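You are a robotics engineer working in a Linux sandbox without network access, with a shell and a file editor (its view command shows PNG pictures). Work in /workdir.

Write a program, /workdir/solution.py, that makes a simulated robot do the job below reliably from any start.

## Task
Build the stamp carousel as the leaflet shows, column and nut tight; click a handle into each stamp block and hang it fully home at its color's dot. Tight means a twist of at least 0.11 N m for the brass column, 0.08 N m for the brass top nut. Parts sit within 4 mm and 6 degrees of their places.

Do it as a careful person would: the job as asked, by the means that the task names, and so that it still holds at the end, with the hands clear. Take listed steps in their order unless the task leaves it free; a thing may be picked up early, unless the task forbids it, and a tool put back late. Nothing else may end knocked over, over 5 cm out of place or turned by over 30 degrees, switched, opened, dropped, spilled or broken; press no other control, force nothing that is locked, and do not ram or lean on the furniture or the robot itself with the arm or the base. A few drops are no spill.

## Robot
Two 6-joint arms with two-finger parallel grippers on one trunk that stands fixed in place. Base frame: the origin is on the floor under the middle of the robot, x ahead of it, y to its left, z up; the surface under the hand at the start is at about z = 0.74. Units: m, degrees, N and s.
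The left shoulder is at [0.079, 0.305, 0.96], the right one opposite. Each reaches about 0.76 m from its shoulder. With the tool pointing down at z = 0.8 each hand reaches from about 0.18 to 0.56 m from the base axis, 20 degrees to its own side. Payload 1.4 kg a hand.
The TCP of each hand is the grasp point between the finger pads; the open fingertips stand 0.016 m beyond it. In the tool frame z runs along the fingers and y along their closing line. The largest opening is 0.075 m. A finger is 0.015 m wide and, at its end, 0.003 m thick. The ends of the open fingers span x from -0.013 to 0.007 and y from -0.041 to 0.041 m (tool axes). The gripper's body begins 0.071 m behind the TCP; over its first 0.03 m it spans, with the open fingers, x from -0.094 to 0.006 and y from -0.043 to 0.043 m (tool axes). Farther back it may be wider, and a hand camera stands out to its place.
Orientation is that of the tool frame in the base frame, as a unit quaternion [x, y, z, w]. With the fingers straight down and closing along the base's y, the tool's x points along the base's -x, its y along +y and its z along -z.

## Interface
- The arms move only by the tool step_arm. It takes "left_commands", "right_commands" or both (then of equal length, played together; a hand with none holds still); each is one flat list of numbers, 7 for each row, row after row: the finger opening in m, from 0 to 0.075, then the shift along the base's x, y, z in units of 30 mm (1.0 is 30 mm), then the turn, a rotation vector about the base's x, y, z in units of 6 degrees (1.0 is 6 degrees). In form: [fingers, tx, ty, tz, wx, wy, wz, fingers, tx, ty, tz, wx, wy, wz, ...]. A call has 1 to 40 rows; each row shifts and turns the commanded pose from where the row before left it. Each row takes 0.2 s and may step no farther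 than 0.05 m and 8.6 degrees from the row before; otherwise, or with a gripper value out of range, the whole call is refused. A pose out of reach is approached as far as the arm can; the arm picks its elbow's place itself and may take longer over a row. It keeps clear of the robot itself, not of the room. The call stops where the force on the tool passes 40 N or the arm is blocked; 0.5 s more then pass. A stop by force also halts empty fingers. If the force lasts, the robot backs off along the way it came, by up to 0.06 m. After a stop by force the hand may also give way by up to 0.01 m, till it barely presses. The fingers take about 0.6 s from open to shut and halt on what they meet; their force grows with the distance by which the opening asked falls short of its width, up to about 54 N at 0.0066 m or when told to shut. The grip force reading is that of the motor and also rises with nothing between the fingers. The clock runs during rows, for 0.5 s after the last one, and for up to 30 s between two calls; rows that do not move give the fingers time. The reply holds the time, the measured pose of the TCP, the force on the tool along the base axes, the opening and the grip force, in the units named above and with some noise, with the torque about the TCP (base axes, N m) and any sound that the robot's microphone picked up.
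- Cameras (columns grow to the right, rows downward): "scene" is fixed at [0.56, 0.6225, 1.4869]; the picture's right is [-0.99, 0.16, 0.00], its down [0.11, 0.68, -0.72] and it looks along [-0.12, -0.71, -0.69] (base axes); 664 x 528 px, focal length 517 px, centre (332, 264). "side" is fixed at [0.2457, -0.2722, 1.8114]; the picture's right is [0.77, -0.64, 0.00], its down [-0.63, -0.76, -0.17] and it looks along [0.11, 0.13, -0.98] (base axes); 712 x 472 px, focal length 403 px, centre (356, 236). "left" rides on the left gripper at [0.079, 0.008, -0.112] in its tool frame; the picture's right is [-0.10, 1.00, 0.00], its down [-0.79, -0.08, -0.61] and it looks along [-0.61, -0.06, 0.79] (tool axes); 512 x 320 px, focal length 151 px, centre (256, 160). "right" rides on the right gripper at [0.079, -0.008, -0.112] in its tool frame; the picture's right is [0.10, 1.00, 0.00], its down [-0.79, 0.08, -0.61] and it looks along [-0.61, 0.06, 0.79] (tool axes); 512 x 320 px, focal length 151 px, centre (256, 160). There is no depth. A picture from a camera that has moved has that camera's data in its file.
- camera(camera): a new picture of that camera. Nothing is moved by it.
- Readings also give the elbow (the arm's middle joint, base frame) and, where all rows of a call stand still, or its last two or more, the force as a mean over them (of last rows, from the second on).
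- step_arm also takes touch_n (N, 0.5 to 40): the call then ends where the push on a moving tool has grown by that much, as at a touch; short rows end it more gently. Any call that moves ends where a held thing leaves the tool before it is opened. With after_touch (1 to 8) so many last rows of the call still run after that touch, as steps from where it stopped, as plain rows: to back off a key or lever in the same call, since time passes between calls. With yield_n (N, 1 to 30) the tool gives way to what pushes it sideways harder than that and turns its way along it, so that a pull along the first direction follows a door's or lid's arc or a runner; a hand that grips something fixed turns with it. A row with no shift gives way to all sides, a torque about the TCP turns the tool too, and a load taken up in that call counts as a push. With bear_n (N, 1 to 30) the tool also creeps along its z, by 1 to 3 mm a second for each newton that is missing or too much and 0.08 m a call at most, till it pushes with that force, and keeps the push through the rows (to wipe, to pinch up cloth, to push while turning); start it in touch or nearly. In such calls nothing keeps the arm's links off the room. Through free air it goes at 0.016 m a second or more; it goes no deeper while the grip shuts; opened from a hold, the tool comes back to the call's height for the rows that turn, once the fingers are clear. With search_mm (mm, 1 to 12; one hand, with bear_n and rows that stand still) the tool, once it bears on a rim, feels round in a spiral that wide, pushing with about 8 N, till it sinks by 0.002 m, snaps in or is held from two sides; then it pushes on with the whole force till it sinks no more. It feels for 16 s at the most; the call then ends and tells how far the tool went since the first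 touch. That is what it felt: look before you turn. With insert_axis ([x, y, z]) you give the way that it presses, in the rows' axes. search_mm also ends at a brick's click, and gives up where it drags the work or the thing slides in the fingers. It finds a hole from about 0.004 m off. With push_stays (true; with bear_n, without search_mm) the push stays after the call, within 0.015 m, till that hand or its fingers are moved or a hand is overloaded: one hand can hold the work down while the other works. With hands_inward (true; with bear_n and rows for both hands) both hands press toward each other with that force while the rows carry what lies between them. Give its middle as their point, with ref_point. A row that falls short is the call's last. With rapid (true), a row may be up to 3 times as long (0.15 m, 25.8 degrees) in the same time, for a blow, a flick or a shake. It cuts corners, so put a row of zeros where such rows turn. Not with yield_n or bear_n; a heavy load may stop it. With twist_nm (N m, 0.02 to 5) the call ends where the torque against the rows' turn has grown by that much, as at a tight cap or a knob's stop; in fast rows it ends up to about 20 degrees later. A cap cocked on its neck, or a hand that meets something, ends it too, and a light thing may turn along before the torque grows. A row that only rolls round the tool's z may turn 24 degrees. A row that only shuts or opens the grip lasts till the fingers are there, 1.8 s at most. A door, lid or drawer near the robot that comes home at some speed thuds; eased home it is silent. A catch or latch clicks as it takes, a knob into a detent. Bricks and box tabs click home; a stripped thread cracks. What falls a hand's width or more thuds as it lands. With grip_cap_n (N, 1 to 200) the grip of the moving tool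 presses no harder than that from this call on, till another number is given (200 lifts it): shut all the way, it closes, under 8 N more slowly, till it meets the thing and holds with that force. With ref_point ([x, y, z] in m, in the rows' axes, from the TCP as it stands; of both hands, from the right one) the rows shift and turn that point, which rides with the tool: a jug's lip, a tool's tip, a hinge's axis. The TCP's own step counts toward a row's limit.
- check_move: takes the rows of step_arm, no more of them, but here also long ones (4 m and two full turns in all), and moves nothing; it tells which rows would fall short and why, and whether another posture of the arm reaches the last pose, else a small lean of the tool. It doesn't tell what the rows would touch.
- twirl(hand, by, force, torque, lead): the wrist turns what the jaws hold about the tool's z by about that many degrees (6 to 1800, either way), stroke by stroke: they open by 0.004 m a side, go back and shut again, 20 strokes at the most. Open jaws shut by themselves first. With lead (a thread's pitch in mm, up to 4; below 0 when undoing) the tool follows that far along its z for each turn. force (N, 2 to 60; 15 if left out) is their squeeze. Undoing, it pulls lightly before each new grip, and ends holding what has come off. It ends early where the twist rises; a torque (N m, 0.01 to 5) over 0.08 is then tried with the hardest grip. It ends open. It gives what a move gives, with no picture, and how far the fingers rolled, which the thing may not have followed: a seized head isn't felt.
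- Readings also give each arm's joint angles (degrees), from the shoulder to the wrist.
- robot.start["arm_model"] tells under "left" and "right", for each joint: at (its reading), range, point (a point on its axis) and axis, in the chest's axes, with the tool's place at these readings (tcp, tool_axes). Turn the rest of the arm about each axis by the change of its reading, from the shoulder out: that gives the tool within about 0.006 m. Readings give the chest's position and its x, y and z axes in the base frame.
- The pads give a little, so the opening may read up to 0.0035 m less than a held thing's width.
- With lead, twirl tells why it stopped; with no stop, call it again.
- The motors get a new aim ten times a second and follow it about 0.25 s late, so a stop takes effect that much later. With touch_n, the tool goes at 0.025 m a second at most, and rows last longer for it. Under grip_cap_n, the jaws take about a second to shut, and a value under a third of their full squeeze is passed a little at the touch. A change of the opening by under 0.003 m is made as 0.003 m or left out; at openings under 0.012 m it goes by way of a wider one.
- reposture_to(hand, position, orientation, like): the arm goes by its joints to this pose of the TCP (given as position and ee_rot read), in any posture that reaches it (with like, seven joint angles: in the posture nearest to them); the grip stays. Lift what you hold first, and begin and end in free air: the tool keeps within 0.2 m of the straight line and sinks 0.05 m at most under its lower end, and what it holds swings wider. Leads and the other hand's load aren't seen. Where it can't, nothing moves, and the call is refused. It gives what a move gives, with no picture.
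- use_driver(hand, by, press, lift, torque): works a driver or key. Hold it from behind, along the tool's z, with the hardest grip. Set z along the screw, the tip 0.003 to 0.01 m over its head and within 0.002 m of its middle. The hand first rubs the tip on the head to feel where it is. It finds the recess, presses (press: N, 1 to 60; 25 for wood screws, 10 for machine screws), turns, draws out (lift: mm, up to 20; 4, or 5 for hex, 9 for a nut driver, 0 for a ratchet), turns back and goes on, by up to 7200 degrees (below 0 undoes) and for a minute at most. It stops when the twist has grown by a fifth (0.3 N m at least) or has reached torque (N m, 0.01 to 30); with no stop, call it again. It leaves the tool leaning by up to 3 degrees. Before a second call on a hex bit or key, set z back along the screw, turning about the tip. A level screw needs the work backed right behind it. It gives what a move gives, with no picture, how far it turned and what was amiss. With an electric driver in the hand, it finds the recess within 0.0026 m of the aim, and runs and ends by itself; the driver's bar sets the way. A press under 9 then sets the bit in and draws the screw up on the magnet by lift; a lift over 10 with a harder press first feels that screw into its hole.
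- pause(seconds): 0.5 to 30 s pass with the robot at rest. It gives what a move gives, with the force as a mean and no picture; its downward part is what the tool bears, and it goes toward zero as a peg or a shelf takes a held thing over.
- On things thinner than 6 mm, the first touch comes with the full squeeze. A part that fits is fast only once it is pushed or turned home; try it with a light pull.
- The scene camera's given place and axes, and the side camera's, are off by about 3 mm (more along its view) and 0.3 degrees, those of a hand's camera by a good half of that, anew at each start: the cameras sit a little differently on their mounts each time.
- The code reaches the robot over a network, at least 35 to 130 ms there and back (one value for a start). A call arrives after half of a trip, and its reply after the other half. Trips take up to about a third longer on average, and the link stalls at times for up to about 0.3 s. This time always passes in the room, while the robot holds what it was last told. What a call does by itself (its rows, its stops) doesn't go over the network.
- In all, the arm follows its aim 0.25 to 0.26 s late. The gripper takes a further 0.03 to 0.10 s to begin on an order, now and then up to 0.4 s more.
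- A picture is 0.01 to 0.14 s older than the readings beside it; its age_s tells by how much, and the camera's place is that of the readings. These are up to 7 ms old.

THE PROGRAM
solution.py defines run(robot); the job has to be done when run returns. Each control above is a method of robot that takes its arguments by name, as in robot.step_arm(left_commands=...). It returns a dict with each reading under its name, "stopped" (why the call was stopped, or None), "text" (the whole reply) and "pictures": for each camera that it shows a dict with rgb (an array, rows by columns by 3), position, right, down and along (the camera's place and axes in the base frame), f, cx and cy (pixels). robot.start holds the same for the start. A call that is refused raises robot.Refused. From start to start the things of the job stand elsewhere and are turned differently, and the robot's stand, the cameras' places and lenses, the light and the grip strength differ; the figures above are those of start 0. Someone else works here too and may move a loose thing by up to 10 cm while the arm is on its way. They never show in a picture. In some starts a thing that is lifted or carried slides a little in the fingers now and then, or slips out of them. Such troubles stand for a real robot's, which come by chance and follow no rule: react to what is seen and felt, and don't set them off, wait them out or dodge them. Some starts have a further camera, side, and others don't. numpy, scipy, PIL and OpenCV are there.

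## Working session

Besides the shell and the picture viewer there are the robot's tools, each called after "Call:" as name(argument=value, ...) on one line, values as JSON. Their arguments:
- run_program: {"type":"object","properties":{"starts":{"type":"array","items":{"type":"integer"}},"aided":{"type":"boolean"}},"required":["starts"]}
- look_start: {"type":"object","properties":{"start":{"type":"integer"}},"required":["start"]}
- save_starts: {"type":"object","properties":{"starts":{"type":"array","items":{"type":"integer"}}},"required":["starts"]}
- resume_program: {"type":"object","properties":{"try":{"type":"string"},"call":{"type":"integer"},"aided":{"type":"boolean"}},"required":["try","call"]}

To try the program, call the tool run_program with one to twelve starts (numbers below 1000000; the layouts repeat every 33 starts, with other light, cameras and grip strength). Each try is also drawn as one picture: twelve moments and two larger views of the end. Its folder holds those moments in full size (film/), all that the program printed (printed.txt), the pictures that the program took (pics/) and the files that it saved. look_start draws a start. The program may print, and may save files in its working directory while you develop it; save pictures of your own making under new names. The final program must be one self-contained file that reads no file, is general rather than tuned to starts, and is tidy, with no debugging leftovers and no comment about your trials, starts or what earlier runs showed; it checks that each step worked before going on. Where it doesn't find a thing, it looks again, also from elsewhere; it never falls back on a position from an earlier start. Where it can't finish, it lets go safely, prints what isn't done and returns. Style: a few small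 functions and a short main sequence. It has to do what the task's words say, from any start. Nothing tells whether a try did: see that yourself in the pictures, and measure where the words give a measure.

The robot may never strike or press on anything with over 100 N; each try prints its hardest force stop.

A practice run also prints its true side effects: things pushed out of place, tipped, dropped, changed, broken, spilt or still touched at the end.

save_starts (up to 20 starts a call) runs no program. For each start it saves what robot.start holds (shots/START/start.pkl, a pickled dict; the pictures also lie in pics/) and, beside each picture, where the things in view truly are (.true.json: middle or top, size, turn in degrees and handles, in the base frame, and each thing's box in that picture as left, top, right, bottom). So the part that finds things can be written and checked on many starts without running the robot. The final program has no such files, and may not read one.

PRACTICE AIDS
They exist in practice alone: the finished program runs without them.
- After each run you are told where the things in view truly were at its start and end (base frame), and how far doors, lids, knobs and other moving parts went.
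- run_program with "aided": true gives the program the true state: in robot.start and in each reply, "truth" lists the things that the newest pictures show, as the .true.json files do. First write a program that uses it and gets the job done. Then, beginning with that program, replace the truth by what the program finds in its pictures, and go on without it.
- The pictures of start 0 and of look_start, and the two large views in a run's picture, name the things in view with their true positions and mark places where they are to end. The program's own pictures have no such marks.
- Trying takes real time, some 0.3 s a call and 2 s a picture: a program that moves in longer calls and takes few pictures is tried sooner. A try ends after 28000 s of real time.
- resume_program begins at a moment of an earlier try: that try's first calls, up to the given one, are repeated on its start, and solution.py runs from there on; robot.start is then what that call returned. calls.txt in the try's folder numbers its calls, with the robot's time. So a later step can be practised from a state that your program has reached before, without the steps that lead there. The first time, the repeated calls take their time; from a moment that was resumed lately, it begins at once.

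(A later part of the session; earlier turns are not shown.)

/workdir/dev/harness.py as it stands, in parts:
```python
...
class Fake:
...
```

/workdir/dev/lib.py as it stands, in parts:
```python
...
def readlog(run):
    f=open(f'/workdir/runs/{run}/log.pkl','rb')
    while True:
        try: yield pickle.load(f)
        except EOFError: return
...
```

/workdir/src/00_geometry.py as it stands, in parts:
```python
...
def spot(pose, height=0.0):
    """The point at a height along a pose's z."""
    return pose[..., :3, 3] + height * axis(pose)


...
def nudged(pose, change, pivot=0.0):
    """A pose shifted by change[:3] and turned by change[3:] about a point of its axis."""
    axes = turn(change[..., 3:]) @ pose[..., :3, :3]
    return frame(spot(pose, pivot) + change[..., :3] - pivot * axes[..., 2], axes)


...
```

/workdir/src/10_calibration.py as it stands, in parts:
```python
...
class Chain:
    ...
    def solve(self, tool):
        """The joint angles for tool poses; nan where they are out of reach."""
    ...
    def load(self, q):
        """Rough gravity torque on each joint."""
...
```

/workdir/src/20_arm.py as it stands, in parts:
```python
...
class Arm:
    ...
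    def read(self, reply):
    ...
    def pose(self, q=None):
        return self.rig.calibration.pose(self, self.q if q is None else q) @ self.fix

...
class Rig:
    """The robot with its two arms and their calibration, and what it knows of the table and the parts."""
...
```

```bash
cd /workdir; cat src/60_plan.py src/70_skills.py src/80_job.py
```

```text
# ---------------------------------------------------------------- choosing holds

ROLLS = spin(np.arange(0, 360, 15))
BACK = frame(-UP * 0.05)        # from where a hand closes in along its fingers
LIFT = UP * 0.04
FROM_ABOVE, ACROSS = (0, 10, 20, 30, 40, 47, 53, -15, -30), (90, 75, 60, 45, 105, 120, -90, -75, -60, -105, -120, -135)

# Where parts are held, in mm: from and to which height, how wide they are there, and the tilts of the hand.
KNOB, NECK, FERRULE = (41, 53, 24.6, FROM_ABOVE + ACROSS), (17, 26, 10, ACROSS), (8.5, 13, 16, ACROSS)
STATIONS = {
    'foot': [(22, 30, 7.2, FROM_ABOVE)], 'wheel': [(8, 22, 26, FROM_ABOVE)], 'nut': [(3, 15, 26, FROM_ABOVE + ACROSS)],
    'block': [(6, 20, 38, FROM_ABOVE + ACROSS)], 'column': [(92, 106, 8, FROM_ABOVE), (30, 44, 17.6, ACROSS)],
    'handle': [KNOB, NECK, FERRULE], 'stamp': [(53, 65, 24.6, FROM_ABOVE + ACROSS), (6, 20, 38, ACROSS)]}


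class Hold:
    """A way to hold a part: its axis lies between the pads, tilted from the fingers' direction."""

    def __init__(self, station, tilt, place, margin):
        low, high, self.width = np.array(station[:3]) / 1000
        self.tilt, self.height, self.opening = tilt, (low + high) / 2, min(self.width + 2 * margin, OPEN)
        self.mount = frame(place) @ pitch(180 + tilt) @ frame(-UP * self.height)
        x, _, z = carry(self.mount, UP * np.linspace(low, high, 9)[:, None]).T
        depth = np.min([0.0175 - z, 0.004 - x, 0.75 * (x + 0.012) + 0.66 * (0.0175 - z)], 0)
        self.cost = 6 * (1 - np.clip(depth / 0.006, 0, 1).mean()) + 40 * norm(place - PAD) + 0.008 / margin


@lru_cache(maxsize=None)
def holds(kind):
    """The holds in which the fingers meet nothing of the part but its station, the best first."""
    found = []
    for station in STATIONS[kind.split()[-1]]:
        margins = (0.008, 0.004) if kind == 'handle' else (0.01,)
        for tilt, x, z, margin in product(station[3], (-0.001, -0.004, -0.008), (0.005, 0.008, 0.011, 0.014), margins):
            hold = Hold(station, tilt, np.array([x, 0, z]), margin)
            if hold.cost < 6.2 and hand(hold.width + 0.002).gap(carry(hold.mount, SHAPES[kind].surface)).min() > 0:
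                found.append(hold)
    return sorted(found, key=lambda hold: hold.cost)


class Goal:
    """Poses that a part may take, each at a cost; the way that it comes there from; who may bring it, how tilted."""

    def __init__(self, poses, way=LIFT, costs=0.0, arms=None, tilt=180):
        self.poses, self.way, self.costs, self.arms, self.tilt = poses, way, costs, arms, tilt


def where(part):
    """The goal of taking a part up from where it is."""
    return Goal(part.pose @ spin(bearing(part.pose[2, :3])) @ ROLLS)


def strain(arm, tools, way):
    """The cost of working at these poses: leaning, or near the end of a joint's range."""
    room = np.min([arm.room(poses) for poses in (tools, tools @ BACK, frame(way) @ tools)], 0)
    lean = angle(axis(tools), -UP)
    askew = angle(-tools[..., :3, 0] * [1, 1, 0], (spot(tools) - arm.chain.root) * [1, 1, 0])
    return np.where(room > 2.5, np.maximum(14 - room, 0) / 8 + (lean / 35) ** 2 + (askew / 120) ** 2, np.inf)


def crowding(gap):
    return np.inf if gap < 0.0012 else max(0.009 - gap, 0) ** 2 / 0.004 ** 2


def cheapest(bounds, extra, limit=np.inf):
    """The least of bounds[i] + extra(i, how much it may be) under a limit, and its i."""
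    best = limit, None
    for i in np.argsort(bounds):
        if bounds[i] >= best[0] - 0.2:
            break
        cost = bounds[i] + extra(i, best[0] - bounds[i])
        if cost < best[0]:
            best = cost, i
    return best if best[1] is not None else (np.inf, None)


def work_clearance(arm, opening, tool, way, cloud):
    poses = np.array([tool, tool @ frame(spot(BACK) / 2), tool @ BACK, frame(way / 2) @ tool, frame(way) @ tool])
    return clearance(arm.rig, hand(opening), poses, cloud[norm(cloud - spot(tool, -0.1)) < 0.27]).min()


def best_tool(arm, mount, opening, goal, cloud, limit=np.inf):
    """The cost and pose of the hand that has a part at its goal in the easiest way."""
    tools = goal.poses @ inverse(mount)
    above = carry(tools, hand(opening).corners)[..., 2].min(-1) > TABLE
    bounds = np.full(len(tools), np.inf)
    if above.any():
        bounds[above] = strain(arm, tools[above], goal.way)
    cost, i = cheapest(bounds + goal.costs, lambda i, _: crowding(work_clearance(arm, opening, tools[i], goal.way, cloud)), limit)
    return cost, None if i is None else tools[i]


def best_hold(arm, part, goals, choice, limit):
    """The cost and hold with which an arm best has a part at all these goals."""
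    choice = [hold for hold in choice if all(abs(hold.tilt) <= goal.tilt for goal in goals)]
    if not choice or any(arm not in (goal.arms or arm.rig.arms) for goal in goals):
        return np.inf, None
    cloud = np.vstack([other.surface for other in arm.rig.parts if other is not part])
    tools = goals[0].poses @ inverse(np.array([hold.mount for hold in choice]))[:, None]
    least = strain(arm, tools, goals[0].way).min(1) + sum(np.min(goal.costs) for goal in goals)

    def extra(i, spare):
        total = -least[i]
        for goal in goals:
            if total < spare:
                total += best_tool(arm, choice[i].mount, choice[i].opening, goal, cloud, spare - total)[0]
        return total
    cost, i = cheapest([hold.cost for hold in choice] + least, extra, limit)
    return cost, None if i is None else choice[i]


def route(rig, part, goal):
    """The cheapest way for a part to its goal: its cost, and the arms with their holds in turn."""
    choice, best = holds(part.kind), (30.0, [])
    for arm in sorted(rig.arms, key=lambda arm: norm(part.middle - arm.chain.root)):
        cost, hold = best_hold(arm, part, [where(part), goal], choice, best[0])
        if hold:
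            best = cost, [(arm, hold)]
    low = [hold for hold in choice if hold.height < 0.4 * part.shape.height and abs(hold.tilt) > 55]
    high = [hold for hold in choice if hold.height > 0.75 * part.shape.height and abs(hold.tilt) < 25]
    for arm in rig.arms if low and high else ():
        first, giving = best_hold(arm, part, [where(part)], low, best[0])
        second, taking = best_hold(arm.other, part, [goal], high, best[0] - first)
        if taking and giving:
            best = first + second, [(arm, giving), (arm.other, taking)]
    return best


def meeting(part, hold):
    """Poses for the hand that holds a part and for the other one to take it over, low above the table."""
    giver, taker, count = part.holder, part.holder.other, 20000
    places = RANDOM.uniform([0.25, -0.3, TABLE + 0.04], [0.6, 0.3, TABLE + 0.22], (count, 3))
    poses = frame(places, Rotation.random(count, random_state=RANDOM).as_matrix()) @ frame(-UP * part.shape.middle)
    gives = poses @ inverse(part.mount)
    takes = poses @ spin(RANDOM.uniform(0, 360, count)) @ inverse(hold.mount)
    risk = 15 * (places[:, 2] - TABLE) + 30 * np.maximum(0.12 - on_map(giver.rig.table.edge, places, 0.0), 0)
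    cloud = np.vstack([other.surface for other in giver.rig.parts if other is not part])
    giving = hand(giver.width + 0.02)

    def extra(i, _):
        room = min(work_clearance(giver, giver.width + 0.02, gives[i], 0 * UP, cloud),
                   work_clearance(taker, hold.opening, takes[i], 0 * UP, cloud),
                   clearance(giver.rig, part.shape, poses[i], cloud))
        between = work_clearance(taker, hold.opening, takes[i], 0 * UP, carry(gives[i], giving.surface))
        return crowding(room / 3) + crowding(between / 1.5)
    i = cheapest(strain(giver, gives, 0 * UP) + strain(taker, takes, 0 * UP) + risk, extra)[1]
    if i is None:
        raise Trouble('the hands find no place to meet')
    return gives[i], takes[i]


def free_places(rig, part, dislike):
    """The goal of resting a part on bare table, at places that are disliked the least."""
    places = GRID[::2, ::2].reshape(-1, 3)
    size = max(part.shape.radius, part.shape.height * 0.7 * (part.shape.rests[0][1] > 0))
    spare = free_room(rig, places, part) - size
    if rig.site is not None and part.kind != 'foot':
        spare = np.minimum(spare, norm(places - rig.site) - SITE_ROOM - 0.01)
    costs = np.where(spare > 0.008, dislike(places) + 40 * np.maximum(0.04 - spare, 0), np.inf)
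    best = np.argsort(costs)[RANDOM.integers(0, 1 + RANDOM.integers(0, 250, 240))]
    height, tilt = part.shape.rests[0]
    poses = frame(places[best] + UP * height / 1000) @ spin(RANDOM.uniform(0, 360, 240)) @ pitch(tilt)
    return Goal(poses @ ROLLS[RANDOM.integers(0, 24, 240)] @ frame(-UP * part.shape.middle), costs=costs[best] - min(costs.min(), 99))


# ---------------------------------------------------------------- looking at parts

OUTLOOKS = [([0.31, 0.30, 0.91], (0, 15, 0)), ([0.50, 0.33, 0.90], (35, 22, 0)),
            ([0.50, 0.08, 0.90], (-15, 28, -25)), ([0.33, 0.05, 0.90], (-70, 10, -40))]       # for the left hand


def look_round(arm, stray):
    """Pictures of the table from several sides, each from up to so far off the usual place."""
    views = []
    for place, (yaw, lean, toward) in OUTLOOKS:
        tool = frame(np.multiply(place, [1, arm.sign, 1]), attitude(yaw * arm.sign, lean, toward * arm.sign))
        q = arm.joints(tool) + stray * RANDOM.uniform(-1, 1, 6) * [1, 0, 0, 0, 1, 3]
        free = [q for q in [raised(arm, q, up) for up in (0, 5, 10, 20)] if path_clearance(arm, [q], obstacles(arm)) > 0.03]
        if free:
            travel(arm, arm.pose(free[0]))
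            views.append(arm.look())
    return views


def survey(rig):
    """Looks over the table with all cameras, and searches for the parts that are not where they were."""
    first = rig.table is None
    if first:
        park(rig)
        rig.scene()
    views = [view for arm in rig.arms for view in look_round(arm, 0.0 if first else 0.15)]
    park(rig)
    if first:
        rig.calibration.freeze(views)
    views.append(rig.scene())
    rig.table = rig.table or Table(views)
    for part in [part for part in rig.parts if not part.sure]:
        if not measured(rig, part, views, 0.3 if part.built else 0.6):
            rig.parts.remove(part)
    for kind in SHAPES:
        count = rig.stock.count(kind) - len(parts(rig, kind))
        rig.parts += search(kind, count, views, rig.table.top, rig.parts) if count else []
    if first:
        rig.table.note_clutter(rig.parts)


def parts(rig, kind):
    return [part for part in rig.parts if part.kind == kind]


def the(rig, kind):
    if not parts(rig, kind):
        raise Trouble(f'the {kind} is not to be seen')
    return parts(rig, kind)[0]


def gripped(part):
    """The freedom of a part between the pads."""
    tool = part.holder.pose()
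    shifts, turns = tool[:3, :3].T * [[0.002], [0.001], [0.002]], tool[:3, :3].T * [[0.008], [0.035], [0.008]]
    return np.block([[shifts, 0 * shifts], [np.cross(turns, part.middle - carry(tool, PAD[None])), turns]])


def measured(rig, part, views, least=0.3):
    """Fits a part's pose to new pictures; tells whether they bear it out.  All that is built moves with what carries it."""
    before, others = part.pose, [other for other in rig.parts if other is not part]
    freedom = gripped(part) if part.holder else np.diag([0.002, 0.002, 0.0003, 0, 0, 0.15]) if part.built else resting(part.shape)
    pose, part.score = fit(part.shape, before, sights(views, sample(part), others), freedom)
    if part.score > least:
        part.pose = pose
        for other in others if part.sure else []:
            if other.built:
                other.pose = pose @ inverse(before) @ other.pose
    return part.score > least


def measure(rig, part, views):
    if not measured(rig, part, views):
        raise Trouble(f'the {part.kind} is not where it should be')


# ---------------------------------------------------------------- taking parts up and putting them down

WEIGHT = {'foot': 11.5, 'column': 2.1, 'wheel': 1.0, 'nut': 0.8}


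def park(rig):
    for arm in rig.arms:
        swing_over(arm, arm.joints(arm.home))


def reach(arm, tool, within=0.001, tip=PAD, step=0.01):
    """Moves straight to a pose and makes sure of being there."""
    arm.line(tool, step)
    if not arm.settle(tool, within, tip):
        raise Trouble(f'something is in the way of the {arm.name} hand')


def close(arm, width):
    arm.grip(0)
    if not -0.004 < arm.width - width < 0.002:
        raise Trouble(f'the {arm.name} hand missed its hold')


def grasp(arm, part, hold, tool):
    """Closes the hand on a part, measuring it twice on the way."""
    mount, arm.hold, arm.opening = inverse(tool) @ part.pose, hold, hold.opening
    travel(arm, tool @ BACK)
    measure(arm.rig, part, [eye.look() for eye in (arm, part.holder) if eye])
    reach(arm, part.pose @ inverse(mount) @ frame(spot(BACK) / 2), 0.003)
    measure(arm.rig, part, [eye.look() for eye in (arm, part.holder) if eye])
    reach(arm, part.pose @ inverse(mount), step=0.006)
    close(arm, hold.width)
    part.pass_to(arm)
    across, lengthwise = spot(part.mount, hold.height) * [0, 1, 0], axis(part.mount)
    part.mount = nudged(part.mount, np.r_[-across, rotvec(swing(lengthwise, lengthwise * [1, 0, 1]))], hold.height)


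def withdraw(arm):
    """Opens the hand and draws it back along its fingers."""
    arm.press(0 * UP)
    if arm.load:
        arm.load.pass_to(None)
    arm.grip(arm.hold.opening)
    backs = [arm.pose() @ frame(spot(BACK) * share) for share in (1, 0.7, 0.4, 0)]
    arm.line(next((back for back in backs if arm.room(back) > 0), backs[-1]), 0.01)


def pick(arm, part, hold):
    grasp(arm, part, hold, best_tool(arm, hold.mount, hold.opening, where(part), obstacles(arm, part))[1])
    lifted = frame(LIFT) @ arm.pose()
    arm.press(UP * WEIGHT.get(part.kind, 0.0))
    arm.line(lifted, 0.008)
    measure(arm.rig, part, [arm.look()])


def hand_over(part, hold):
    giver = part.holder
    gives, takes = meeting(part, hold)
    travel(giver, gives)
    grasp(giver.other, part, hold, giver.pose() @ inverse(gives) @ takes)
    withdraw(giver)
    giver.other.press(UP * WEIGHT.get(part.kind, 0.0))


def take(part, steps):
    """Follows a route; returns the arm that then holds the part."""
    if not steps:
        raise Trouble(f'no hand can take the {part.kind} where it belongs')
    pick(steps[0][0], part, steps[0][1])
    if steps[1:]:
        hand_over(part, steps[1][1])
    return part.holder


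def fetch(rig, part, goal):
    """Gets a part into a hand that can bring it to a goal, if need be by way of a handier place."""
    for arms in (goal.arms or rig.arms, rig.arms):
        cost, steps = route(rig, part, goal)
        if cost < 9:
            return take(part, steps)
        nearer = free_places(rig, part, partial(remoteness, arms))
        detour, first_steps = route(rig, part, nearer)
        if detour < cost - 2:
            put(take(part, first_steps), nearer)
    return take(part, route(rig, part, goal)[1])


def remoteness(arms, places):
    """How awkward places are for these arms."""
    spans = np.array([norm((places - arm.chain.root)[..., :2]) for arm in arms])
    return (np.maximum(spans - 0.45, 0) ** 2 + np.maximum(0.3 - spans, 0) ** 2).sum(0) / 0.06 ** 2


def bring(arm, goal):
    """Carries the held part to where its way to the goal begins; returns the part's pose at the goal."""
    part = arm.load
    tool = best_tool(arm, part.mount, arm.hold.opening, goal, obstacles(arm))[1]
    if tool is None:
        raise Trouble(f'the {arm.name} hand cannot bring the {part.kind} there')
    travel(arm, frame(goal.way) @ tool)
    return tool @ part.mount


def put(arm, goal):
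    """Sets the held part down on the table."""
    part, pose = arm.load, bring(arm, goal)
    measure(arm.rig, part, [arm.look()])
    reach(arm, frame(UP * 0.006) @ pose @ inverse(part.mount), 0.003)
    arm.line(frame(-UP * 0.001) @ pose @ inverse(part.mount), 0.003)
    shift = (part.middle - spot(pose, part.shape.middle)) * [1, 1, 0]
    withdraw(arm)
    part.pose = frame(shift) @ pose
    measure(arm.rig, part, [arm.look()])


def move(rig, part, goal):
    put(fetch(rig, part, goal), goal)


# ---------------------------------------------------------------- fitting parts together

PECKS = np.vstack([np.zeros((1, 3)), 0.0013 * circle(5), 0.0026 * circle(9)])


def on_top(part, height, **demands):
    """The goal of standing on a part's axis."""
    return Goal(frame(spot(part.pose, height)) @ ROLLS, UP * 0.025, **demands)


def seat(arm, base, height, depth):
    """Sets the held part on the peg or hole of a base, trying round about until it sinks in."""
    part, carrying = arm.load, arm.push
    axes = bring(arm, on_top(base, height))[:3, :3]
    for far in (0.01, 0.005):
        views = [arm.look()]
        measure(arm.rig, part, views)
        if part.shape.radius < 0.05:        # the wheel hides what it goes on
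            measure(arm.rig, base, views)
        rim = frame(spot(base.pose, height), axes) @ inverse(part.mount)
        reach(arm, frame(UP * far) @ rim, 0.002, spot(part.mount))
    for offset in PECKS:
        reach(arm, frame(offset + UP * 0.003) @ rim, 0.0005, spot(part.mount), 0.004)
        arm.line(frame(offset - UP * 0.002) @ rim, 0.002)
        arm.press(carrying - 4.5 * UP)
        if spot(base.pose, height)[2] - spot(part.pose)[2] > depth:
            return
        arm.press(carrying)
        arm.line(frame(UP * 0.006) @ arm.pose(), 0.004)
    raise Trouble(f'the {part.kind} does not go in')


def upright(centre, yaws):
    """Poses of a hand that points straight down with its pads at a point."""
    return frame(centre) @ spin(yaws) @ frame(-DOWN @ PAD, DOWN)


def roll(arm, centre, start, end, step=7, **options):
    """Turns an upright hand round a point, from one yaw to another; returns why it stopped short."""
    yaws = np.linspace(start, end, int(abs(end - start) / step) + 2)[1:]
    return arm.play(arm.rows([arm.joints(tool) for tool in upright(centre, yaws)]), **options)


def stroke_ends(arm, centre):
    """The yaws between which an upright hand can turn clockwise round a point."""
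    yaws = bearing(centre - arm.chain.root) + np.arange(110, -111, -5)
    free = yaws[arm.room(upright(centre, yaws)) > 3]
    if len(free) < 12:
        raise Trouble(f'the {arm.name} hand has no room to turn')
    return free[0], free[-1]


def yaw_of(arm):
    ahead = bearing(spot(arm.pose()) - arm.chain.root)
    return ahead + (bearing(-arm.pose()[:3, 0]) - ahead + 180) % 360 - 180


# ---------------------------------------------------------------- the job

SITE_ROOM = 0.125       # kept clear round the carousel's axis


def choose_site(rig):
    """The arm that is to turn the screws, and a place for the carousel where it can do that from straight above."""
    foot = the(rig, 'foot')
    places = np.vstack([spot(foot.pose), GRID[::2, ::2].reshape(-1, 3)])
    edge, gap = on_map(rig.table.edge, places, 0.0), rig.table.gap(places)
    costs = 40 * np.maximum(0.11 - edge, 0) + 30 * np.maximum(0.2 - gap, 0) + 99 * ((edge < 0.07) | (gap < 0.08))
    costs[0] -= 2
    for part in rig.parts:
        if part is not foot:
            costs += (norm((places - part.middle)[:, :2]) < SITE_ROOM) * (1 if 'block' in part.kind else 3)
    spans = np.array([norm((places - arm.chain.root)[:, :2]) for arm in rig.arms])
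    costs = costs + ((spans - 0.38) / 0.04) ** 2 + 99 * (spans > 0.425) + ((spans[::-1] - 0.56) / 0.04) ** 2
    side, index = np.unravel_index(costs.argmin(), costs.shape)
    return rig.arms[side], at_height(places[index], TABLE)


def stand_foot(rig):
    rig.builder, rig.site = choose_site(rig)
    foot = the(rig, 'foot')
    for part in rig.parts:
        if part is not foot and norm((part.middle - rig.site)[:2]) < SITE_ROOM:
            move(rig, part, free_places(rig, part, partial(remoteness, [rig.builder] if 'block' in part.kind else rig.arms)))
    if norm((foot.middle - rig.site)[:2]) > 0.005:
        move(rig, foot, Goal(frame(rig.site) @ ROLLS))
    foot.pose, foot.built, foot.sure = frame(at_height(foot.middle, TABLE)), True, True
```

```bash
cd /workdir; cat dev/harness.py dev/trace.py dev/x3.py dev/calls.py dev/lib.py mk.sh
```

```text
# ================================================================ development harness
import pickle, time, os, sys, traceback, zlib
np.set_printoptions(precision=4, suppress=True, linewidth=170)
LOG = []
class Spy:
    def __init__(s, robot):
        s.r = robot; s.start = robot.start; s.Refused = robot.Refused; s.last = robot.start; s.n = 0; s.truth = robot.start.get('truth')
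        s.file = None if isinstance(robot, Fake) else open('log.pkl', 'wb'); s.keep('start', {}, robot.start)
    def keep(s, *entry):
        if s.file: pickle.dump(entry, s.file); s.file.flush()
    def __getattr__(s, name):
        if name.startswith('_') or name == 'r': raise AttributeError(name)
        def f(**k):
            r = getattr(s.r, name)(**k); s.n += 1
            if 'left_position' in r: s.last = r
            if r.get('truth'): s.truth = r['truth']
            s.keep(name, k, r); return r
        return f
class Fake:
    Refused = Exception
    def __init__(s, start): s.start = start
def note(*a):
    with open('notes.txt', 'a') as f: print(*a, file=f)
def show(arm, tag=''):
    T = arm.pose(); L = arm.rig.robot.last; h = arm.name
    note(f"#{arm.rig.robot.n} t={L['time_s']:.0f} {tag} {h[0]}", np.round(spot(T)*1000, 1), 'lean %.0f yaw %.0f' % (angle(axis(T), -UP), bearing(-T[:3, 0])), 'F', L[h+'_ft_force'], 'Tz', L[h+'_ft_torque'][2], 'w', L[h+'_grip_width'], (L['stopped'] or '')[:50], arm.rig.heard[-30:])
def truths(rig, name, cams=('scene',)):
    out = []
    for c in cams:
        r = rig.robot.camera(camera=c)
        out += [t for t in r['truth'] if name in t['name'] and t not in out]
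    return out
def tshow(rig, name, cams=('scene',)):
    ts = truths(rig, name, cams)
    for t in ts: note('   TRUE', t['name'], t['centre'], 'yaw', t['yaw'], 'tilt', t['tilt'], t['foot_top_z'])
    return ts
def flatten(o, memo):
    """own objects -> plain data"""
    if id(o) in memo: return ('@ref', memo[id(o)])
    if isinstance(o, Spy): return ('@spy',)
    if isinstance(o, Shape): return ('@shape', [k for k in SHAPES if SHAPES[k] is o][0])
    if type(o).__module__ == __name__ and hasattr(o, '__dict__'):
        k = memo[id(o)] = len(memo)
        return ('@obj', k, type(o).__name__, {a: flatten(v, memo) for a, v in o.__dict__.items()})
    if type(o) in (list, tuple, set): return ('@seq', type(o).__name__, [flatten(v, memo) for v in o])
    if type(o) is dict: return ('@dict', {a: flatten(v, memo) for a, v in o.items()})
    return ('@val', o)
def unflatten(d, memo, spy):
    if d[0] == '@ref': return memo[d[1]]
    if d[0] == '@spy': return spy
    if d[0] == '@shape': return SHAPES[d[1]]
    if d[0] == '@obj':
        o = memo[d[1]] = object.__new__(globals()[d[2]])
        for a, v in d[3].items(): o.__dict__[a] = unflatten(v, memo, spy)
        return o
    if d[0] == '@seq': return {'list': list, 'tuple': tuple, 'set': set}[d[1]](unflatten(v, memo, spy) for v in d[2])
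    if d[0] == '@dict': return {a: unflatten(v, memo, spy) for a, v in d[1].items()}
    return d[1]
def checkpoint(rig, name, extra=None):
    open(f'cp_{name}.pkl', 'wb').write(zlib.compress(pickle.dumps((flatten((rig, extra), {}), rig.robot.n, rig.robot.last)), 1)); note('CHECKPOINT', name, 'call', rig.robot.n)
def restore(robot, path):
    d, n, last = pickle.loads(zlib.decompress(open(path, 'rb').read())); spy = Spy(robot); spy.n = n; spy.last = last
    return unflatten(d, {}, spy)

# ---- tracing
def traced(name, after=None):
    f = globals()[name]
    def g(*a, **k):
        rig = next((x if isinstance(x, Rig) else x.rig if isinstance(x, Arm) else x.holder.rig for x in a if isinstance(x, (Rig, Arm)) or isinstance(x, Part) and x.holder), None)
        t = time.process_time(); head = f"#{rig.robot.n} t={rig.robot.last['time_s']:.0f} {name} " + ' '.join(x.name[0].upper() if isinstance(x, Arm) else x.kind for x in a if isinstance(x, (Arm, Part)))
        if not after: note(head)
        r = f(*a, **k)
        if after: note('  ' + head, after(r, *a, **k), '(%.1fs)' % (time.process_time() - t))
        return r
    globals()[name] = g
def mm(v): return '[' + ' '.join('%.1f' % (x * 1000) for x in v) + ']'
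def holdstr(h): return 's%.0f tilt%d at%s o%.0f c%.1f' % (h.height * 1000, h.tilt, mm(spot(h.mount, h.height)[::2]), h.opening * 1000, h.cost)
def nearest_truth(rig, part):
    c = spot(part.pose, part.shape.height / 2); key = part.kind.replace(' block', ' stamp')
    if 'stamp' in part.kind: c = spot(part.pose, 0.0105)
    ts = [t for t in rig.robot.truth or [] if key in t['name']]
    if not ts: return ''
    t = min(ts, key=lambda t: norm(np.array(t['centre']) - c))
    return 'true-' + mm(c - t['centre']) + ' tilt %.1f/%d' % (angle(axis(part.pose), UP), t['tilt'])
_measured = measured
def measured(rig, part, views, least=0.3):
    t = time.process_time(); before = part.pose; r = _measured(rig, part, views, least); d = part.middle - spot(before, part.shape.middle)
    s = 'sc %.2f d%s r%.1f ' % (part.score, mm(d), np.degrees(norm(rotvec(part.pose @ inverse(before)))))
    if part.holder: s += 'in hand %s a%s ' % (mm(spot(part.mount, part.holder.hold.height)), np.round(axis(part.mount), 2))
    else: s += 'at ' + mm(spot(part.pose)) + ' '
    note(f'  #{rig.robot.n} meas {part.kind}', s + nearest_truth(rig, part), '' if r else 'FAILED'); return r
traced('route', lambda r, *a: 'cost %.1f ' % r[0] + ' | '.join(arm.name[0].upper() + ' ' + holdstr(h) for arm, h in r[1]))
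for _n in ('pick', 'hand_over', 'put', 'seat', 'survey', 'move'): traced(_n)
def snap(rig, name):
    checkpoint(rig, name)
def run(robot):
    try: experiment(robot)
    except Exception: traceback.print_exc(limit=-3, file=sys.stdout); note(traceback.format_exc())
def recover(rig):
    for arm in rig.arms:
        if arm.load and arm.width < 0.003: arm.load.pass_to(None)
        if arm.hold and not arm.load: withdraw(arm)
    for arm in rig.arms:
        if arm.load: put(arm, free_places(rig, arm.load, partial(remoteness, [arm])))
    survey(rig)
def attempt(rig, step):
    for _ in range(3):
        try: return step(rig)
        except Trouble as t: note('TROUBLE', t); recover(rig)
    raise Trouble('gave up')
def experiment(robot):
    rig=Rig(Spy(robot)); survey(rig); snap(rig,'survey')
    attempt(rig,stand_foot); snap(rig,'foot'); note(rig.builder.name,rig.site)
    L=rig.builder; foot=the(rig,'foot')
    attempt(rig,lambda rig: fetch(rig,the(rig,'column'),on_top(foot,0.03,arms=[L],tilt=0))); snap(rig,'held')
    seat(L,foot,0.03,0.0035); show(L,'seated'); tshow(rig,'column'); snap(rig,'seated')
from lib import *
run,a,b=sys.argv[1],int(sys.argv[2]),int(sys.argv[3]); ims=[]
for i,(nm,k,r) in enumerate(readlog(run)):
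    j=i+int(os.environ.get('OFF',0))
    if j>b: break
    if j<a: continue
    if nm=='camera':
        print(j,'camera',k['camera']); ims.append(label(gam(r['pictures'][k['camera']]['rgb']),str(j)))
    elif nm!='start':
        h='left' if 'left_commands' in k or k.get('hand')=='left' else 'right'; c=np.reshape(k.get(h+'_commands',[0]*7),(-1,7))
        print(j,nm[:4],h[0],'n%d'%len(c),'o%.0f'%(c[-1,0]*1e3),'d',np.round(c[:,1:4].sum(0)*30,1),'->',np.round(np.array(r[h+'_position'])*1e3,1),'w%.1f'%(r[h+'_grip_width']*1e3),'F',r[h+'_ft_force'],'Tz',r[h+'_ft_torque'][2],'t%.0f'%r['time_s'],(r['stopped'] or '')[:60],*[l for l in r['text'].split('\n') if l.startswith('heard')])
if ims: save(tile(ims[-6:],3),'calls.png')
import os,sys,time,glob; os.environ['OMP_NUM_THREADS']='1'; os.environ['OPENBLAS_NUM_THREADS']='1'
sys.path.insert(0,'/workdir/dev')
from common import *
import common
for f in sorted(glob.glob('/workdir/src/[0-8]*.py'))+['/workdir/dev/harness.py']: exec(compile(open(f).read(),f,'exec'))
cv2.setNumThreads(1)
np.set_printoptions(precision=3,suppress=True,linewidth=190)
SURVEYED=(2,4,7,10,12,15,19,21,23,27,29,31)
def views(name):
    """calibrated survey views"""
    out=[]
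    for d in pickle.load(open(f'/workdir/tmp/{name}.pkl','rb')):
        v=View(dict(rgb=d['rgb'],position=d['eye'],right=d['axes'][:,0],down=d['axes'][:,1],along=d['axes'][:,2],f=d['f'],cx=d['centre'][0]+.5,cy=d['centre'][1]+.5))
        v.rgb,v.hand,v.call=d['rgb'],d['hand'],d['call']
        if 'tool' in d:
            v.tool=frame(*d['tool']); v.width=d['width']
            for pc in hand(v.width).pieces: v.cover(v.clear,carry(v.tool,pc))
            v.clear=cv2.erode(v.clear,np.ones((3,3)))
        out.append(v)
    return out
def readlog(run):
    f=open(f'/workdir/runs/{run}/log.pkl','rb')
    while True:
        try: yield pickle.load(f)
        except EOFError: return
def inview(v,c,m=15):
    u=v.project(np.array(c,float)); return np.all(np.abs(u-v.centre)<v.centre-m) and (np.array(c)-v.eye)@v.axes[:,2]>0.02
def tparts(n,T=None):
    out=[]
    for t in truth(n) if T is None else T:
        k=[k for k in SHAPES if 'stamp' not in k and k in t['name'].replace('stamp block','block')][0]; S=SHAPES[k]; c=np.array(t['centre']); ti=np.radians(t['tilt'])
        a=UP*np.cos(ti)+level(t['yaw'])*np.sin(ti)*(-1 if k=='handle' else 1)
        R=swing(UP,a) if t['tilt']>2 else turn(UP*np.radians(t['yaw']))
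        out.append(Part(k,frame(c-a*S.height/2,R))); out[-1].t=t
    return out
def crop(v,part,half=None,n=200,poses=None,rgb=None):
    """zoomed picture round a part with its outline"""
    c=spot(part.pose,part.shape.height/2); half=half or 0.65*max(part.shape.height,2*part.shape.radius)+0.008
    u=v.project(c); h=half*v.f/((c-v.eye)@v.axes[:,2]); s=n/2/h
    M=np.array([[s,0,n/2-s*u[0]],[0,s,n/2-s*u[1]]]); im=cv2.warpAffine(gam(v.rgb if rgb is None else rgb),M,(n,n),flags=cv2.INTER_CUBIC)
    for pose,col in poses or [(part.pose,(0,255,0))]:
        P=carry(pose,part.shape.edges(carry(inverse(pose),v.eye[None])[0])[0])
        for x in v.project(P)@M[:,:2].T+M[:,2]:
            if 0<=x[0]<n-.5 and 0<=x[1]<n-.5: im[int(round(x[1])),int(round(x[0]))]=col
    return im
def label(im,t): cv2.putText(im,t,(2,11),0,0.38,(255,255,0)); return im
#!/bin/bash
# mk.sh experiment-file
cd /workdir; cat src/[0-8]*.py dev/harness.py dev/trace.py "$1" > solution.py; python -c "import ast;ast.parse(open('solution.py').read())"
```

```bash
cd /workdir; python dev/calls.py 021_start0 44 120 2>&1 | cut -c1-200; ls runs/021_start0/pics | tail -5
```

```text
44 camera left
45 step l n3 o38 d [  7.9  -9.3 -26.7] -> [575.3 -56.8 813.2] w37.9 F [-5.1, 3.3, 1.4] Tz -0.03 t92 
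46 camera left
47 step l n5 o38 d [  5.9  -7.2 -25.1] -> [588.1 -67.5 796.6] w37.9 F [-4.7, 2.7, 2.4] Tz 0.01 t94 
48 step l n1 o38 d [ -9.2   3.4 -12.4] -> [577.4 -63.4 780.1] w38.2 F [3.6, -1.2, 2.5] Tz -0.01 t95 
49 step l n1 o38 d [ 9.8 -5.3 23.4] -> [578.8 -63.6 785. ] w37.9 F [-1.3, 0.7, -1.2] Tz -0.02 t95 
50 step l n1 o38 d [ 4.  -3.6  2. ] -> [586.1 -68.6 797.3] w37.9 F [-2.5, 2.1, 0.5] Tz 0.01 t96 
51 step l n1 o38 d [ -5.8   5.3 -14.1] -> [580.8 -65.2 786.6] w37.9 F [2.7, -1.4, -0.8] Tz -0.01 t97 
52 step l n1 o38 d [ 5.7 -3.3 15.5] -> [584.4 -66.7 796.9] w37.9 F [-4.3, 2.8, 1.1] Tz -0.01 t98 
53 step l n1 o38 d [ -8.3   3.5 -24. ] -> [579.2 -66.  781.2] w37.9 F [3.8, -1.1, 3.7] Tz 0.0 t98 
54 step l n1 o38 d [ 7.9  0.6 20.8] -> [581.5 -65.  785.9] w37.9 F [5.2, -3.4, -0.5] Tz 0.01 t99 
55 step l n1 o38 d [ 0.2 -1.7  3.5] -> [580.5 -65.1 785. ] w37.9 F [5.8, -3.0, -1.8] Tz -0.02 t100 
56 step l n2 o38 d [ -9.1   5.2 -17.2] -> [568.9 -58.3 765.5] w37.9 F [3.4, -1.3, 3.0] Tz -0.06 t101 
57 step l n1 o38 d [0. 0. 0.] -> [580.8 -64.9 786.5] w37.9 F [5.5, -1.6, 2.9] Tz -0.01 t102 
58 step l n1 o38 d [0. 0. 0.] -> [580.7 -64.9 786.5] w37.9 F [4.7, -2.5, 3.2] Tz 0.0 t102 
59 step l n6 o38 d [-12.5  18.3  45.1] -> [558.9 -43.3 813.8] w37.9 F [-0.5, 1.0, -0.7] Tz 0.01 t104 
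60 step r n1 o27 d [0. 0. 0.] -> [ 206.  -321.1  951.4] w26.9 F [-0.2, 0.9, 1.0] Tz 0.01 t105 
61 step r n1 o27 d [0. 0. 0.] -> [ 206.  -321.1  951.4] w26.9 F [1.1, 0.0, -0.5] Tz -0.01 t106 
62 step r n6 o27 d [ 3.3 -0.3 50.4] -> [ 206.4 -320.6 1000.4] w26.9 F [-0.1, -0.8, -1.2] Tz 0.02 t107 
63 step r n5 o27 d [ -3.9  -0.3 -51.6] -> [ 205.  -320.7  951.7] w26.9 F [0.0, -0.1, 1.0] Tz -0.01 t109 
64 step l n22 o38 d [-247.9  354.4  104.2] -> [315.3 309.4 928.8] w37.9 F [0.9, 0.2, 0.6] Tz 0.02 t114 
65 camera left
66 step l n14 o38 d [197.9   5.5  -6.6] -> [510.  315.9 922.5] w37.9 F [-1.8, -0.8, -0.6] Tz -0.03 t118 
67 camera left
68 step l n14 o38 d [ -32.6 -283.9   -3. ] -> [478.7  35.  920.6] w37.9 F [-1.0, 0.0, 0.8] Tz 0.0 t121 
69 camera left
70 step l n9 o38 d [-184.4  -20.4   -6.2] -> [294.8  12.4 909.7] w37.9 F [1.8, -1.9, 0.5] Tz 0.02 t124 
71 camera left
72 step l n19 o38 d [-94.6 326.4  42.6] -> [202.8 340.2 955.4] w37.9 F [1.3, 0.0, 1.7] Tz 0.04 t129 
73 step r n7 o27 d [117.3  36.7 -36.6] -> [ 318.1 -286.1  914.1] w26.9 F [1.1, -0.1, 0.5] Tz -0.02 t131 
74 camera right
75 step r n11 o27 d [178.3 -77.4 -21.9] -> [ 496.5 -359.1  894. ] w26.9 F [-1.9, 0.6, 0.3] Tz -0.04 t134 
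76 camera right
77 step r n11 o27 d [ -5.2 318.   11.9] -> [494.  -49.1 905.7] w26.9 F [-1.6, 0.4, -1.2] Tz 0.02 t137 
78 camera right
79 step r n16 o27 d [-197.9   29.7   -6. ] -> [298.3 -13.5 895.1] w26.9 F [1.5, 0.9, -0.6] Tz 0.0 t141 
80 camera right
81 step l n3 o38 d [-1.5  2.  -3.2] -> [198.9 340.2 951.2] w37.9 F [0.3, -1.0, -0.9] Tz -0.01 t143 
82 step r n18 o27 d [ -94.3 -306.4   53.1] -> [ 203.8 -320.9  952.1] w26.9 F [1.4, 1.0, 0.9] Tz 0.01 t147 
83 camera scene
84 step l n24 o38 d [ 370.4 -380.  -113.7] -> [572.7 -38.9 845.1] w37.9 F [1.9, -1.4, 0.4] Tz -0.01 t156 
85 camera left
86 step l n4 o38 d [ -1.  -11.3 -31.4] -> [571.2 -48.9 816.4] w37.9 F [0.6, 0.1, 0.3] Tz 0.03 t158 
87 step l n1 o38 d [-1.1 -0.6 -3.7] -> [569.1 -48.7 805.9] w37.9 F [-3.5, 2.0, 0.2] Tz 0.03 t159 
88 step l n1 o38 d [ 4.1 -1.7 15.7] -> [571.1 -49.9 808.2] w37.9 F [1.9, -0.6, -0.4] Tz 0.02 t160 
89 step l n1 o38 d [ 0.8 -0.4  5.5] -> [571.2 -49.3 811.5] w37.9 F [1.4, -1.0, -0.1] Tz 0.02 t160 
90 step l n1 o38 d [ 1.2 -1.4  1. ] -> [575.4 -52.1 824.9] w37.9 F [-1.4, 1.3, 0.5] Tz 0.0 t161 
91 step l n1 o38 d [ -6.3   3.8 -22.5] -> [570.4 -50.9 813. ] w37.9 F [1.2, -0.1, 0.7] Tz 0.01 t162 
92 camera left
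93 step l n5 o38 d [  9.7  -8.9 -18. ] -> [579.7 -59.6 790.6] w37.9 F [-4.4, 2.2, 0.5] Tz 0.0 t164 
94 step l n1 o38 d [-5.1  1.9  6. ] -> [572.2 -57.3 784.8] w37.9 F [2.9, -1.6, 0.4] Tz -0.04 t164 
95 step l n1 o38 d [ 6.  -1.3  6.5] -> [574.1 -57.  786.2] w37.9 F [2.7, -1.5, -1.7] Tz -0.01 t165 
96 step l n1 o38 d [ 2.4 -2.2  4.4] -> [576.3 -57.8 788.1] w37.9 F [0.2, 0.4, -0.3] Tz 0.01 t166 
97 step l n1 o0 d [0. 0. 0.] -> [578.  -59.2 789.8] w16.8 F [-0.1, 0.5, -0.6] Tz -0.06 t167 
98 step l n2 o0 d [ 7.1 -6.1 16.7] -> [579.3 -60.1 792.7] w16.8 F [4.6, -2.8, -1.0] Tz 0.0 t168 
99 step l n5 o0 d [-1.8  1.9 40.6] -> [581.1 -58.6 833.8] w16.8 F [4.7, -2.2, -3.3] Tz 0.0 t169 
100 camera left
101 step l n15 o0 d [-139.2  312.5  -34.2] -> [442.8 248.9 809.5] w16.8 F [2.7, 0.8, -2.8] Tz -0.01 t174 
102 step r n28 o28 d [226.6 460.3 -99.4] -> [428.7 135.3 854. ] w26.9 F [-1.5, -0.8, 2.2] Tz -0.03 t180 
103 camera right
104 camera left
105 step r n3 o28 d [11.1 21.9 -6.3] -> [440.4 160.9 851.7] w26.9 F [-1.2, -1.2, 1.0] Tz -0.01 t182 
106 step r n1 o28 d [-2.5 -3.3  4.8] -> [439.5 159.9 849.7] w26.9 F [1.2, 0.4, -0.1] Tz 0.01 t182 
107 camera right
108 camera left
109 step r n4 o28 d [  4.8  21.4 -18. ] -> [442.8 177.9 838. ] w26.9 F [-1.8, -1.3, 1.1] Tz 0.04 t184 
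110 step r n1 o28 d [-0.3  4.   6.3] -> [442.6 180.9 841.7] w26.9 F [-0.4, -0.3, 1.0] Tz -0.01 t185 
111 step r n1 o28 d [ 1.8 -2.  -4.3] -> [444.6 180.3 840.3] w26.9 F [-1.1, -1.7, 0.9] Tz -0.01 t186 
112 step r n1 o0 d [0. 0. 0.] -> [444.8 180.5 840. ] w8.2 F [-1.7, -2.7, 1.1] Tz 0.04 t187 
113 step l n2 o0 d [-1.6  2.4 -8.3] -> [442.8 249.3 809.2] w16.8 F [0.1, -0.3, -0.9] Tz -0.03 t188 
114 step l n1 o38 d [0. 0. 0.] -> [441.9 249.1 809.7] w37.9 F [-0.6, 0.0, 0.2] Tz 0.02 t189 
115 step l n5 o38 d [ 6.5 38.8 26.7] -> [452.5 286.2 846.3] w37.9 F [-2.8, -1.2, 0.3] Tz 0.03 t190 
116 step r n2 o0 d [ 6.2  8.1 22.4] -> [443.5 178.9 836. ] w8.2 F [-1.3, -1.5, -1.3] Tz 0.02 t191 
117 step l n22 o38 d [-252.3   53.8  105.2] -> [200.  341.5 949.8] w37.9 F [1.1, 0.3, 0.2] Tz 0.01 t196 
118 step r n31 o0 d [ -42.9 -292.7   44.1] -> [ 402.  -101.2  899.4] w8.2 F [-1.4, -0.3, -1.8] Tz 0.0 t203 
119 camera right
129_right.png
130_left.json
130_left.png
143_right.json
143_right.png
```

```bash
cd /workdir; cat > dev/fz1.py <<'E'
from lib import *
run=sys.argv[1]; name=sys.argv[2]; a,b=int(sys.argv[3]),int(sys.argv[4])
for i,(nm,k,r) in enumerate(readlog(run)):
    if nm=='start':
        rig=Rig(Fake(r)); arm=getattr(rig,name); cmd=arm.chain.pose(arm.q); qc=arm.q.copy(); continue
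    if i>b: break
    if nm!='step_arm' or name+'_commands' not in k: continue
    for row in np.reshape(k[name+'_commands'],(-1,7)):
        cmd=nudged(cmd,np.r_[row[1:4]*0.03,np.radians(row[4:]*6)])
    q0=arm.q; qc0=qc; arm.read(r); qc=arm.chain.solve(cmd)
    if i>=a: print(i,'n%2d'%(len(k[name+'_commands'])//7),'dcmd',np.round(np.degrees(qc-qc0),2),'dq',np.round(np.degrees(arm.q-q0),2),'lag',np.round(np.degrees(qc-arm.q),2),'load',np.round(arm.chain.load(arm.q)[1:3],1),r['stopped'] or '')
E
python dev/fz1.py 021_start0 left 42 101 | sed 's/  */ /g'
```

```text
43 n25 dcmd [ 39.35 89.77 -81.95 -25.39 -11.04 112.93] dq [ 39.62 89.17 -82.6 -24.98 -10.29 113.2 ] lag [ 0.18 0.42 0.31 0.03 -0.23 0.4 ] load [13.4 5.9] 
45 n 3 dcmd [ 0.48 5.8 -5.18 -1.08 0.23 0.33] dq [ 0.44 5.42 -4.48 -1.3 0.06 0.32] lag [ 0.21 0.81 -0.39 0.26 -0.06 0.42] load [13.7 5.9] 
47 n 5 dcmd [ 0.51 6.77 -8.12 1.63 0.72 0.52] dq [ 0.38 6.71 -8.96 0.65 0.27 0.88] lag [0.34 0.87 0.45 1.24 0.39 0.06] load [14. 6.] 
48 n 1 dcmd [ 0.14 0.21 1.45 0.58 0.05 -0.85] dq [ 0.17 1.14 0.04 2.03 0.14 -0.51] lag [ 0.31 -0.05 1.86 -0.21 0.31 -0.29] load [14. 5.9] 
49 n 1 dcmd [-0.11 -2.34 0.92 -2.05 -0.39 0.41] dq [-0.04 -1.29 1.81 -1.33 0.03 -0. ] lag [ 0.25 -1.11 0.97 -0.93 -0.12 0.13] load [13.9 5.9] 
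50 n 1 dcmd [-0. 0.92 -1.7 -0.28 -0.46 0.36] dq [-0.02 -0.46 -0.72 -1.24 -0.39 0.34] lag [ 0.26 0.27 -0.01 0.03 -0.18 0.15] load [14. 6.] 
51 n 1 dcmd [ 0.04 1.12 -0.29 1.51 0.86 -0.58] dq [ 0.05 0.83 -0.17 1.22 0.4 -0.49] lag [ 0.25 0.56 -0.13 0.32 0.28 0.05] load [14. 5.9] 
52 n 1 dcmd [-0.11 -1.29 0.07 -0.74 -0.52 0.69] dq [-0.07 -0.74 -0.32 -0.02 -0.14 0.49] lag [ 0.21 0.01 0.26 -0.4 -0.1 0.25] load [14. 6.] 
53 n 1 dcmd [ 0.08 1.82 0.71 -0.02 -0.03 -0.62] dq [ 0.14 1.57 -0.23 0.24 -0.12 -0.09] lag [ 0.14 0.27 1.2 -0.65 -0.01 -0.27] load [14. 5.9] 
54 n 1 dcmd [-0.3 -2.24 0.56 -0.45 0.38 -0.19] dq [-0.18 -0.54 0.22 -0.16 -0. -0.12] lag [ 0.02 -1.43 1.54 -0.95 0.38 -0.35] load [14. 5.9] 
55 n 1 dcmd [ 0.18 -0.47 0.3 -0.27 0.23 0.01] dq [ 0.07 -0.64 1.54 -0.99 0.06 0.13] lag [ 0.14 -1.27 0.3 -0.23 0.56 -0.47] load [13.9 5.9] 
56 n 2 dcmd [-0.02 -3.44 10.9 -7.45 -0.01 -0.01] dq [-0.04 -3.34 10.97 -6.9 -0.03 -0.12] lag [ 0.16 -1.37 0.23 -0.79 0.58 -0.36] load [13.7 5.8] 
57 n 1 dcmd [0. 0. 0. 0. 0. 0.] dq [ 0.01 -1.25 -0.73 -1.74 0.02 0.01] lag [ 0.15 -0.12 0.96 0.95 0.56 -0.37] load [13.7 5.9] 
58 n 1 dcmd [0. 0. 0. 0. 0. 0.] dq [ 0. -0.02 0.05 -0.03 -0.01 -0. ] lag [ 0.15 -0.09 0.9 0.99 0.56 -0.36] load [13.7 5.9] 
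59 n 6 dcmd [-1.18 -9.98 9.12 1.52 -0.89 -0.94] dq [-0.86 -9.03 9.99 2.49 -0.16 -1.08] lag [-0.18 -1.05 0.04 0.01 -0.16 -0.21] load [13.1 5.8] 
64 n22 dcmd [ -26.09 -75.21 73.34 5.6 12.67 -111.04] dq [ -26.28 -75.49 72.61 6.05 11.99 -111.05] lag [ 0. -0.77 0.78 -0.44 0.52 -0.21] load [3.8 5.7] 
66 n14 dcmd [-10.12 35.49 -32.36 -10.86 -10.51 53.14] dq [ -9.92 34.37 -31.32 -11.17 -9.69 52.78] lag [-0.19 0.35 -0.26 -0.14 -0.3 0.15] load [8.9 5.9] 
68 n14 dcmd [ 38.66 7.09 -9.46 -3.4 2.8 -32.03] dq [ 38.17 7.14 -9.7 -3.12 2.33 -31.48] lag [ 0.3 0.3 -0.02 -0.43 0.16 -0.4 ] load [10. 6.] 
70 n 9 dcmd [ 24.59 -11.77 13.31 16.69 13.64 -8.48] dq [ 24.68 -11.07 13.41 16. 13.51 -8.5 ] lag [ 0.21 -0.39 -0.12 0.26 0.29 -0.38] load [8. 5.5] 
72 n19 dcmd [-65.63 -43.2 29.02 23.68 -8.56 -13.64] dq [-65.44 -43.09 28.62 23.51 -8.06 -14.4 ] lag [ 0.02 -0.5 0.28 0.43 -0.21 0.39] load [1.8 5.4] 
81 n 3 dcmd [-0.48 1.42 0.06 0.13 0.35 -0.06] dq [-0.23 1.14 0.43 0.41 0.14 0.33] lag [-0.22 -0.22 -0.09 0.15 0. -0. ] load [1.9 5.4] 
84 n24 dcmd [ 38.84 87.4 -80.33 -25.46 -8.81 113.68] dq [ 38.54 86.71 -80.74 -25.52 -8.42 113.34] lag [ 0.08 0.46 0.33 0.2 -0.38 0.34] load [13.2 5.9] 
86 n 4 dcmd [ 0.54 4.21 -0.53 -3.71 -1.74 0.24] dq [ 0.52 3.14 0.96 -4.32 -1.46 0.45] lag [ 0.1 1.53 -1.16 0.81 -0.66 0.13] load [13.4 5.9] 
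87 n 1 dcmd [ 0.02 1.05 -1.47 1.07 -0.26 -0.56] dq [-0.02 1.84 -1.72 1.26 -0.35 -0.15] lag [ 0.14 0.74 -0.92 0.62 -0.56 -0.29] load [13.5 5.8] 
88 n 1 dcmd [ 0.03 -2.02 1.15 -1.18 0.28 -0.11] dq [ 0.03 -0.16 0.06 -0.6 0.08 0.02] lag [ 0.14 -1.13 0.17 0.04 -0.36 -0.42] load [13.5 5.9] 
89 n 1 dcmd [ 0. -0.64 0.21 -0.08 0.02 -0.1 ] dq [-0.05 -0.77 0.91 -0.51 0.02 -0.06] lag [ 0.19 -0.99 -0.53 0.47 -0.36 -0.46] load [13.4 5.9] 
90 n 1 dcmd [ 0.05 0.67 -1.55 0.91 -0.06 0.02] dq [ 0.03 -0.42 -1.73 0.98 -0.08 -0.04] lag [ 0.21 0.1 -0.35 0.4 -0.34 -0.41] load [13.5 5.9] 
91 n 1 dcmd [ 0.02 1.23 1.86 -1.03 0.22 0.13] dq [ 0.12 0.5 1.22 -0.46 0.01 0.07] lag [ 0.11 0.83 0.29 -0.17 -0.13 -0.34] load [13.4 5.9] 
93 n 5 dcmd [ 0.43 5.14 -5.74 -0.44 0.5 0.66] dq [ 0.32 5.39 -5.11 -1.34 0.08 0.17] lag [ 0.22 0.58 -0.35 0.74 0.29 0.15] load [13.7 5.9] 
94 n 1 dcmd [ 0.11 -1.45 1.08 1.36 0.15 0.09] dq [0.22 0.17 0.02 1.94 0.29 0.02] lag [ 0.11 -1.04 0.71 0.16 0.14 0.22] load [13.7 5.8] 
95 n 1 dcmd [-0.29 -0.42 0.21 -1.53 -0.5 0.07] dq [-0.17 -0.16 0.28 -0.62 -0.26 -0.02] lag [-0. -1.3 0.64 -0.76 -0.1 0.3 ] load [13.7 5.8] 
96 n 1 dcmd [ 0.17 -0.25 -0.21 -0.43 0.4 0.08] dq [ 0.03 -0.13 0.03 -0.5 0.24 0.29] lag [ 0.14 -1.42 0.4 -0.69 0.05 0.09] load [13.7 5.9] 
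97 n 1 dcmd [0. 0. 0. 0. 0. 0.] dq [ 0.07 -0.03 -0.12 -0.42 0.13 0.12] lag [ 0.07 -1.39 0.52 -0.27 -0.08 -0.03] load [13.7 5.9] 
98 n 2 dcmd [ 0. -0.83 -0.69 -1.25 -0.73 0.22] dq [ 0.02 -0.31 0.17 -0.4 0.03 0.02] lag [ 0.05 -1.91 -0.34 -1.13 -0.83 0.17] load [13.7 5.9] 
99 n 5 dcmd [-0.1 -2.46 -4.54 7.33 -0.12 -0.13] dq [-0.21 -2.88 -3.51 6. -0.05 -0.09] lag [ 0.16 -1.49 -1.38 0.21 -0.9 0.13] load [13.7 6. ] 
101 n15 dcmd [-41.85 -15.07 47.52 13.15 -33.93 -47.27] dq [-41.57 -14.96 46.08 12.4 -32.78 -46.77] lag [-0.12 -1.6 0.06 0.96 -2.06 -0.37] load [10.4 3.8] 
```

```bash
cd /workdir; cat > dev/fz2.py <<'E'
from lib import *
rows=[]
for run in sys.argv[1:]:
  for name in ('left','right'):
    for i,(nm,k,r) in enumerate(readlog(run)):
        if nm=='start':
            rig=Rig(Fake(r)); arm=getattr(rig,name); cmd=arm.chain.pose(arm.q); qc=arm.q.copy(); continue
        if nm not in('step_arm','camera'): break
        if nm!='step_arm' or name+'_commands' not in k: continue
        if r['stopped']: break
        for row in np.reshape(k[name+'_commands'],(-1,7)):
            cmd=nudged(cmd,np.r_[row[1:4]*0.03,np.radians(row[4:]*6)])
        arm.read(r); qc=arm.chain.solve(cmd)
        rows.append(np.r_[np.degrees(arm.q[2]),np.degrees(qc-arm.q),1000*(spot(cmd)-spot(arm.chain.pose(arm.q)))])
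c=arm.chain; print('fore',c.fore,'upper',c.upper,'singular at',np.degrees(np.arctan2(*c.fore[::-2])),'link',c.link,'lever',c.lever,'shoulder',c.shoulder,c.root)
rows=np.array(rows); 
for lo,hi in zip([0,25,30,35,40,50,60,80,100],[25,30,35,40,50,60,80,100,180]):
    m=(rows[:,0]>=lo)&(rows[:,0]<hi)
    if m.any(): print(lo,hi,m.sum(),'mean',rows[m,1:].mean(0).round(2),'sd',rows[m,1:].std(0).round(2))
E
ls runs | tr '\n' ' '; python dev/fz2.py 021_start0 $(ls runs | grep -E '^0(0[6-9]|1[0-9]|20)_' | while read r; do [ -f runs/$r/log.pkl ] && echo $r; done | head -20) 2>&1 | tail -12
```

```text
003_start0 004_start1 004_start3 004_start5 004_start6 005_start0 006_start0 007_start0 008_start0 009_start0 010_start0 011_start0 012_start0 013_start0 014_start0 015_start0 016_start0 017_start0 018_start0 019_start10 019_start12 019_start15 019_start19 019_start2 019_start21 019_start23 019_start27 019_start29 019_start31 019_start4 019_start7 020_start0 021_start0 Traceback (most recent call last):
  File "/workdir/dev/fz2.py", line 5, in <module>
    for i,(nm,k,r) in enumerate(readlog(run)):
          ^^^^^^^^
ValueError: too many values to unpack (expected 3)
```

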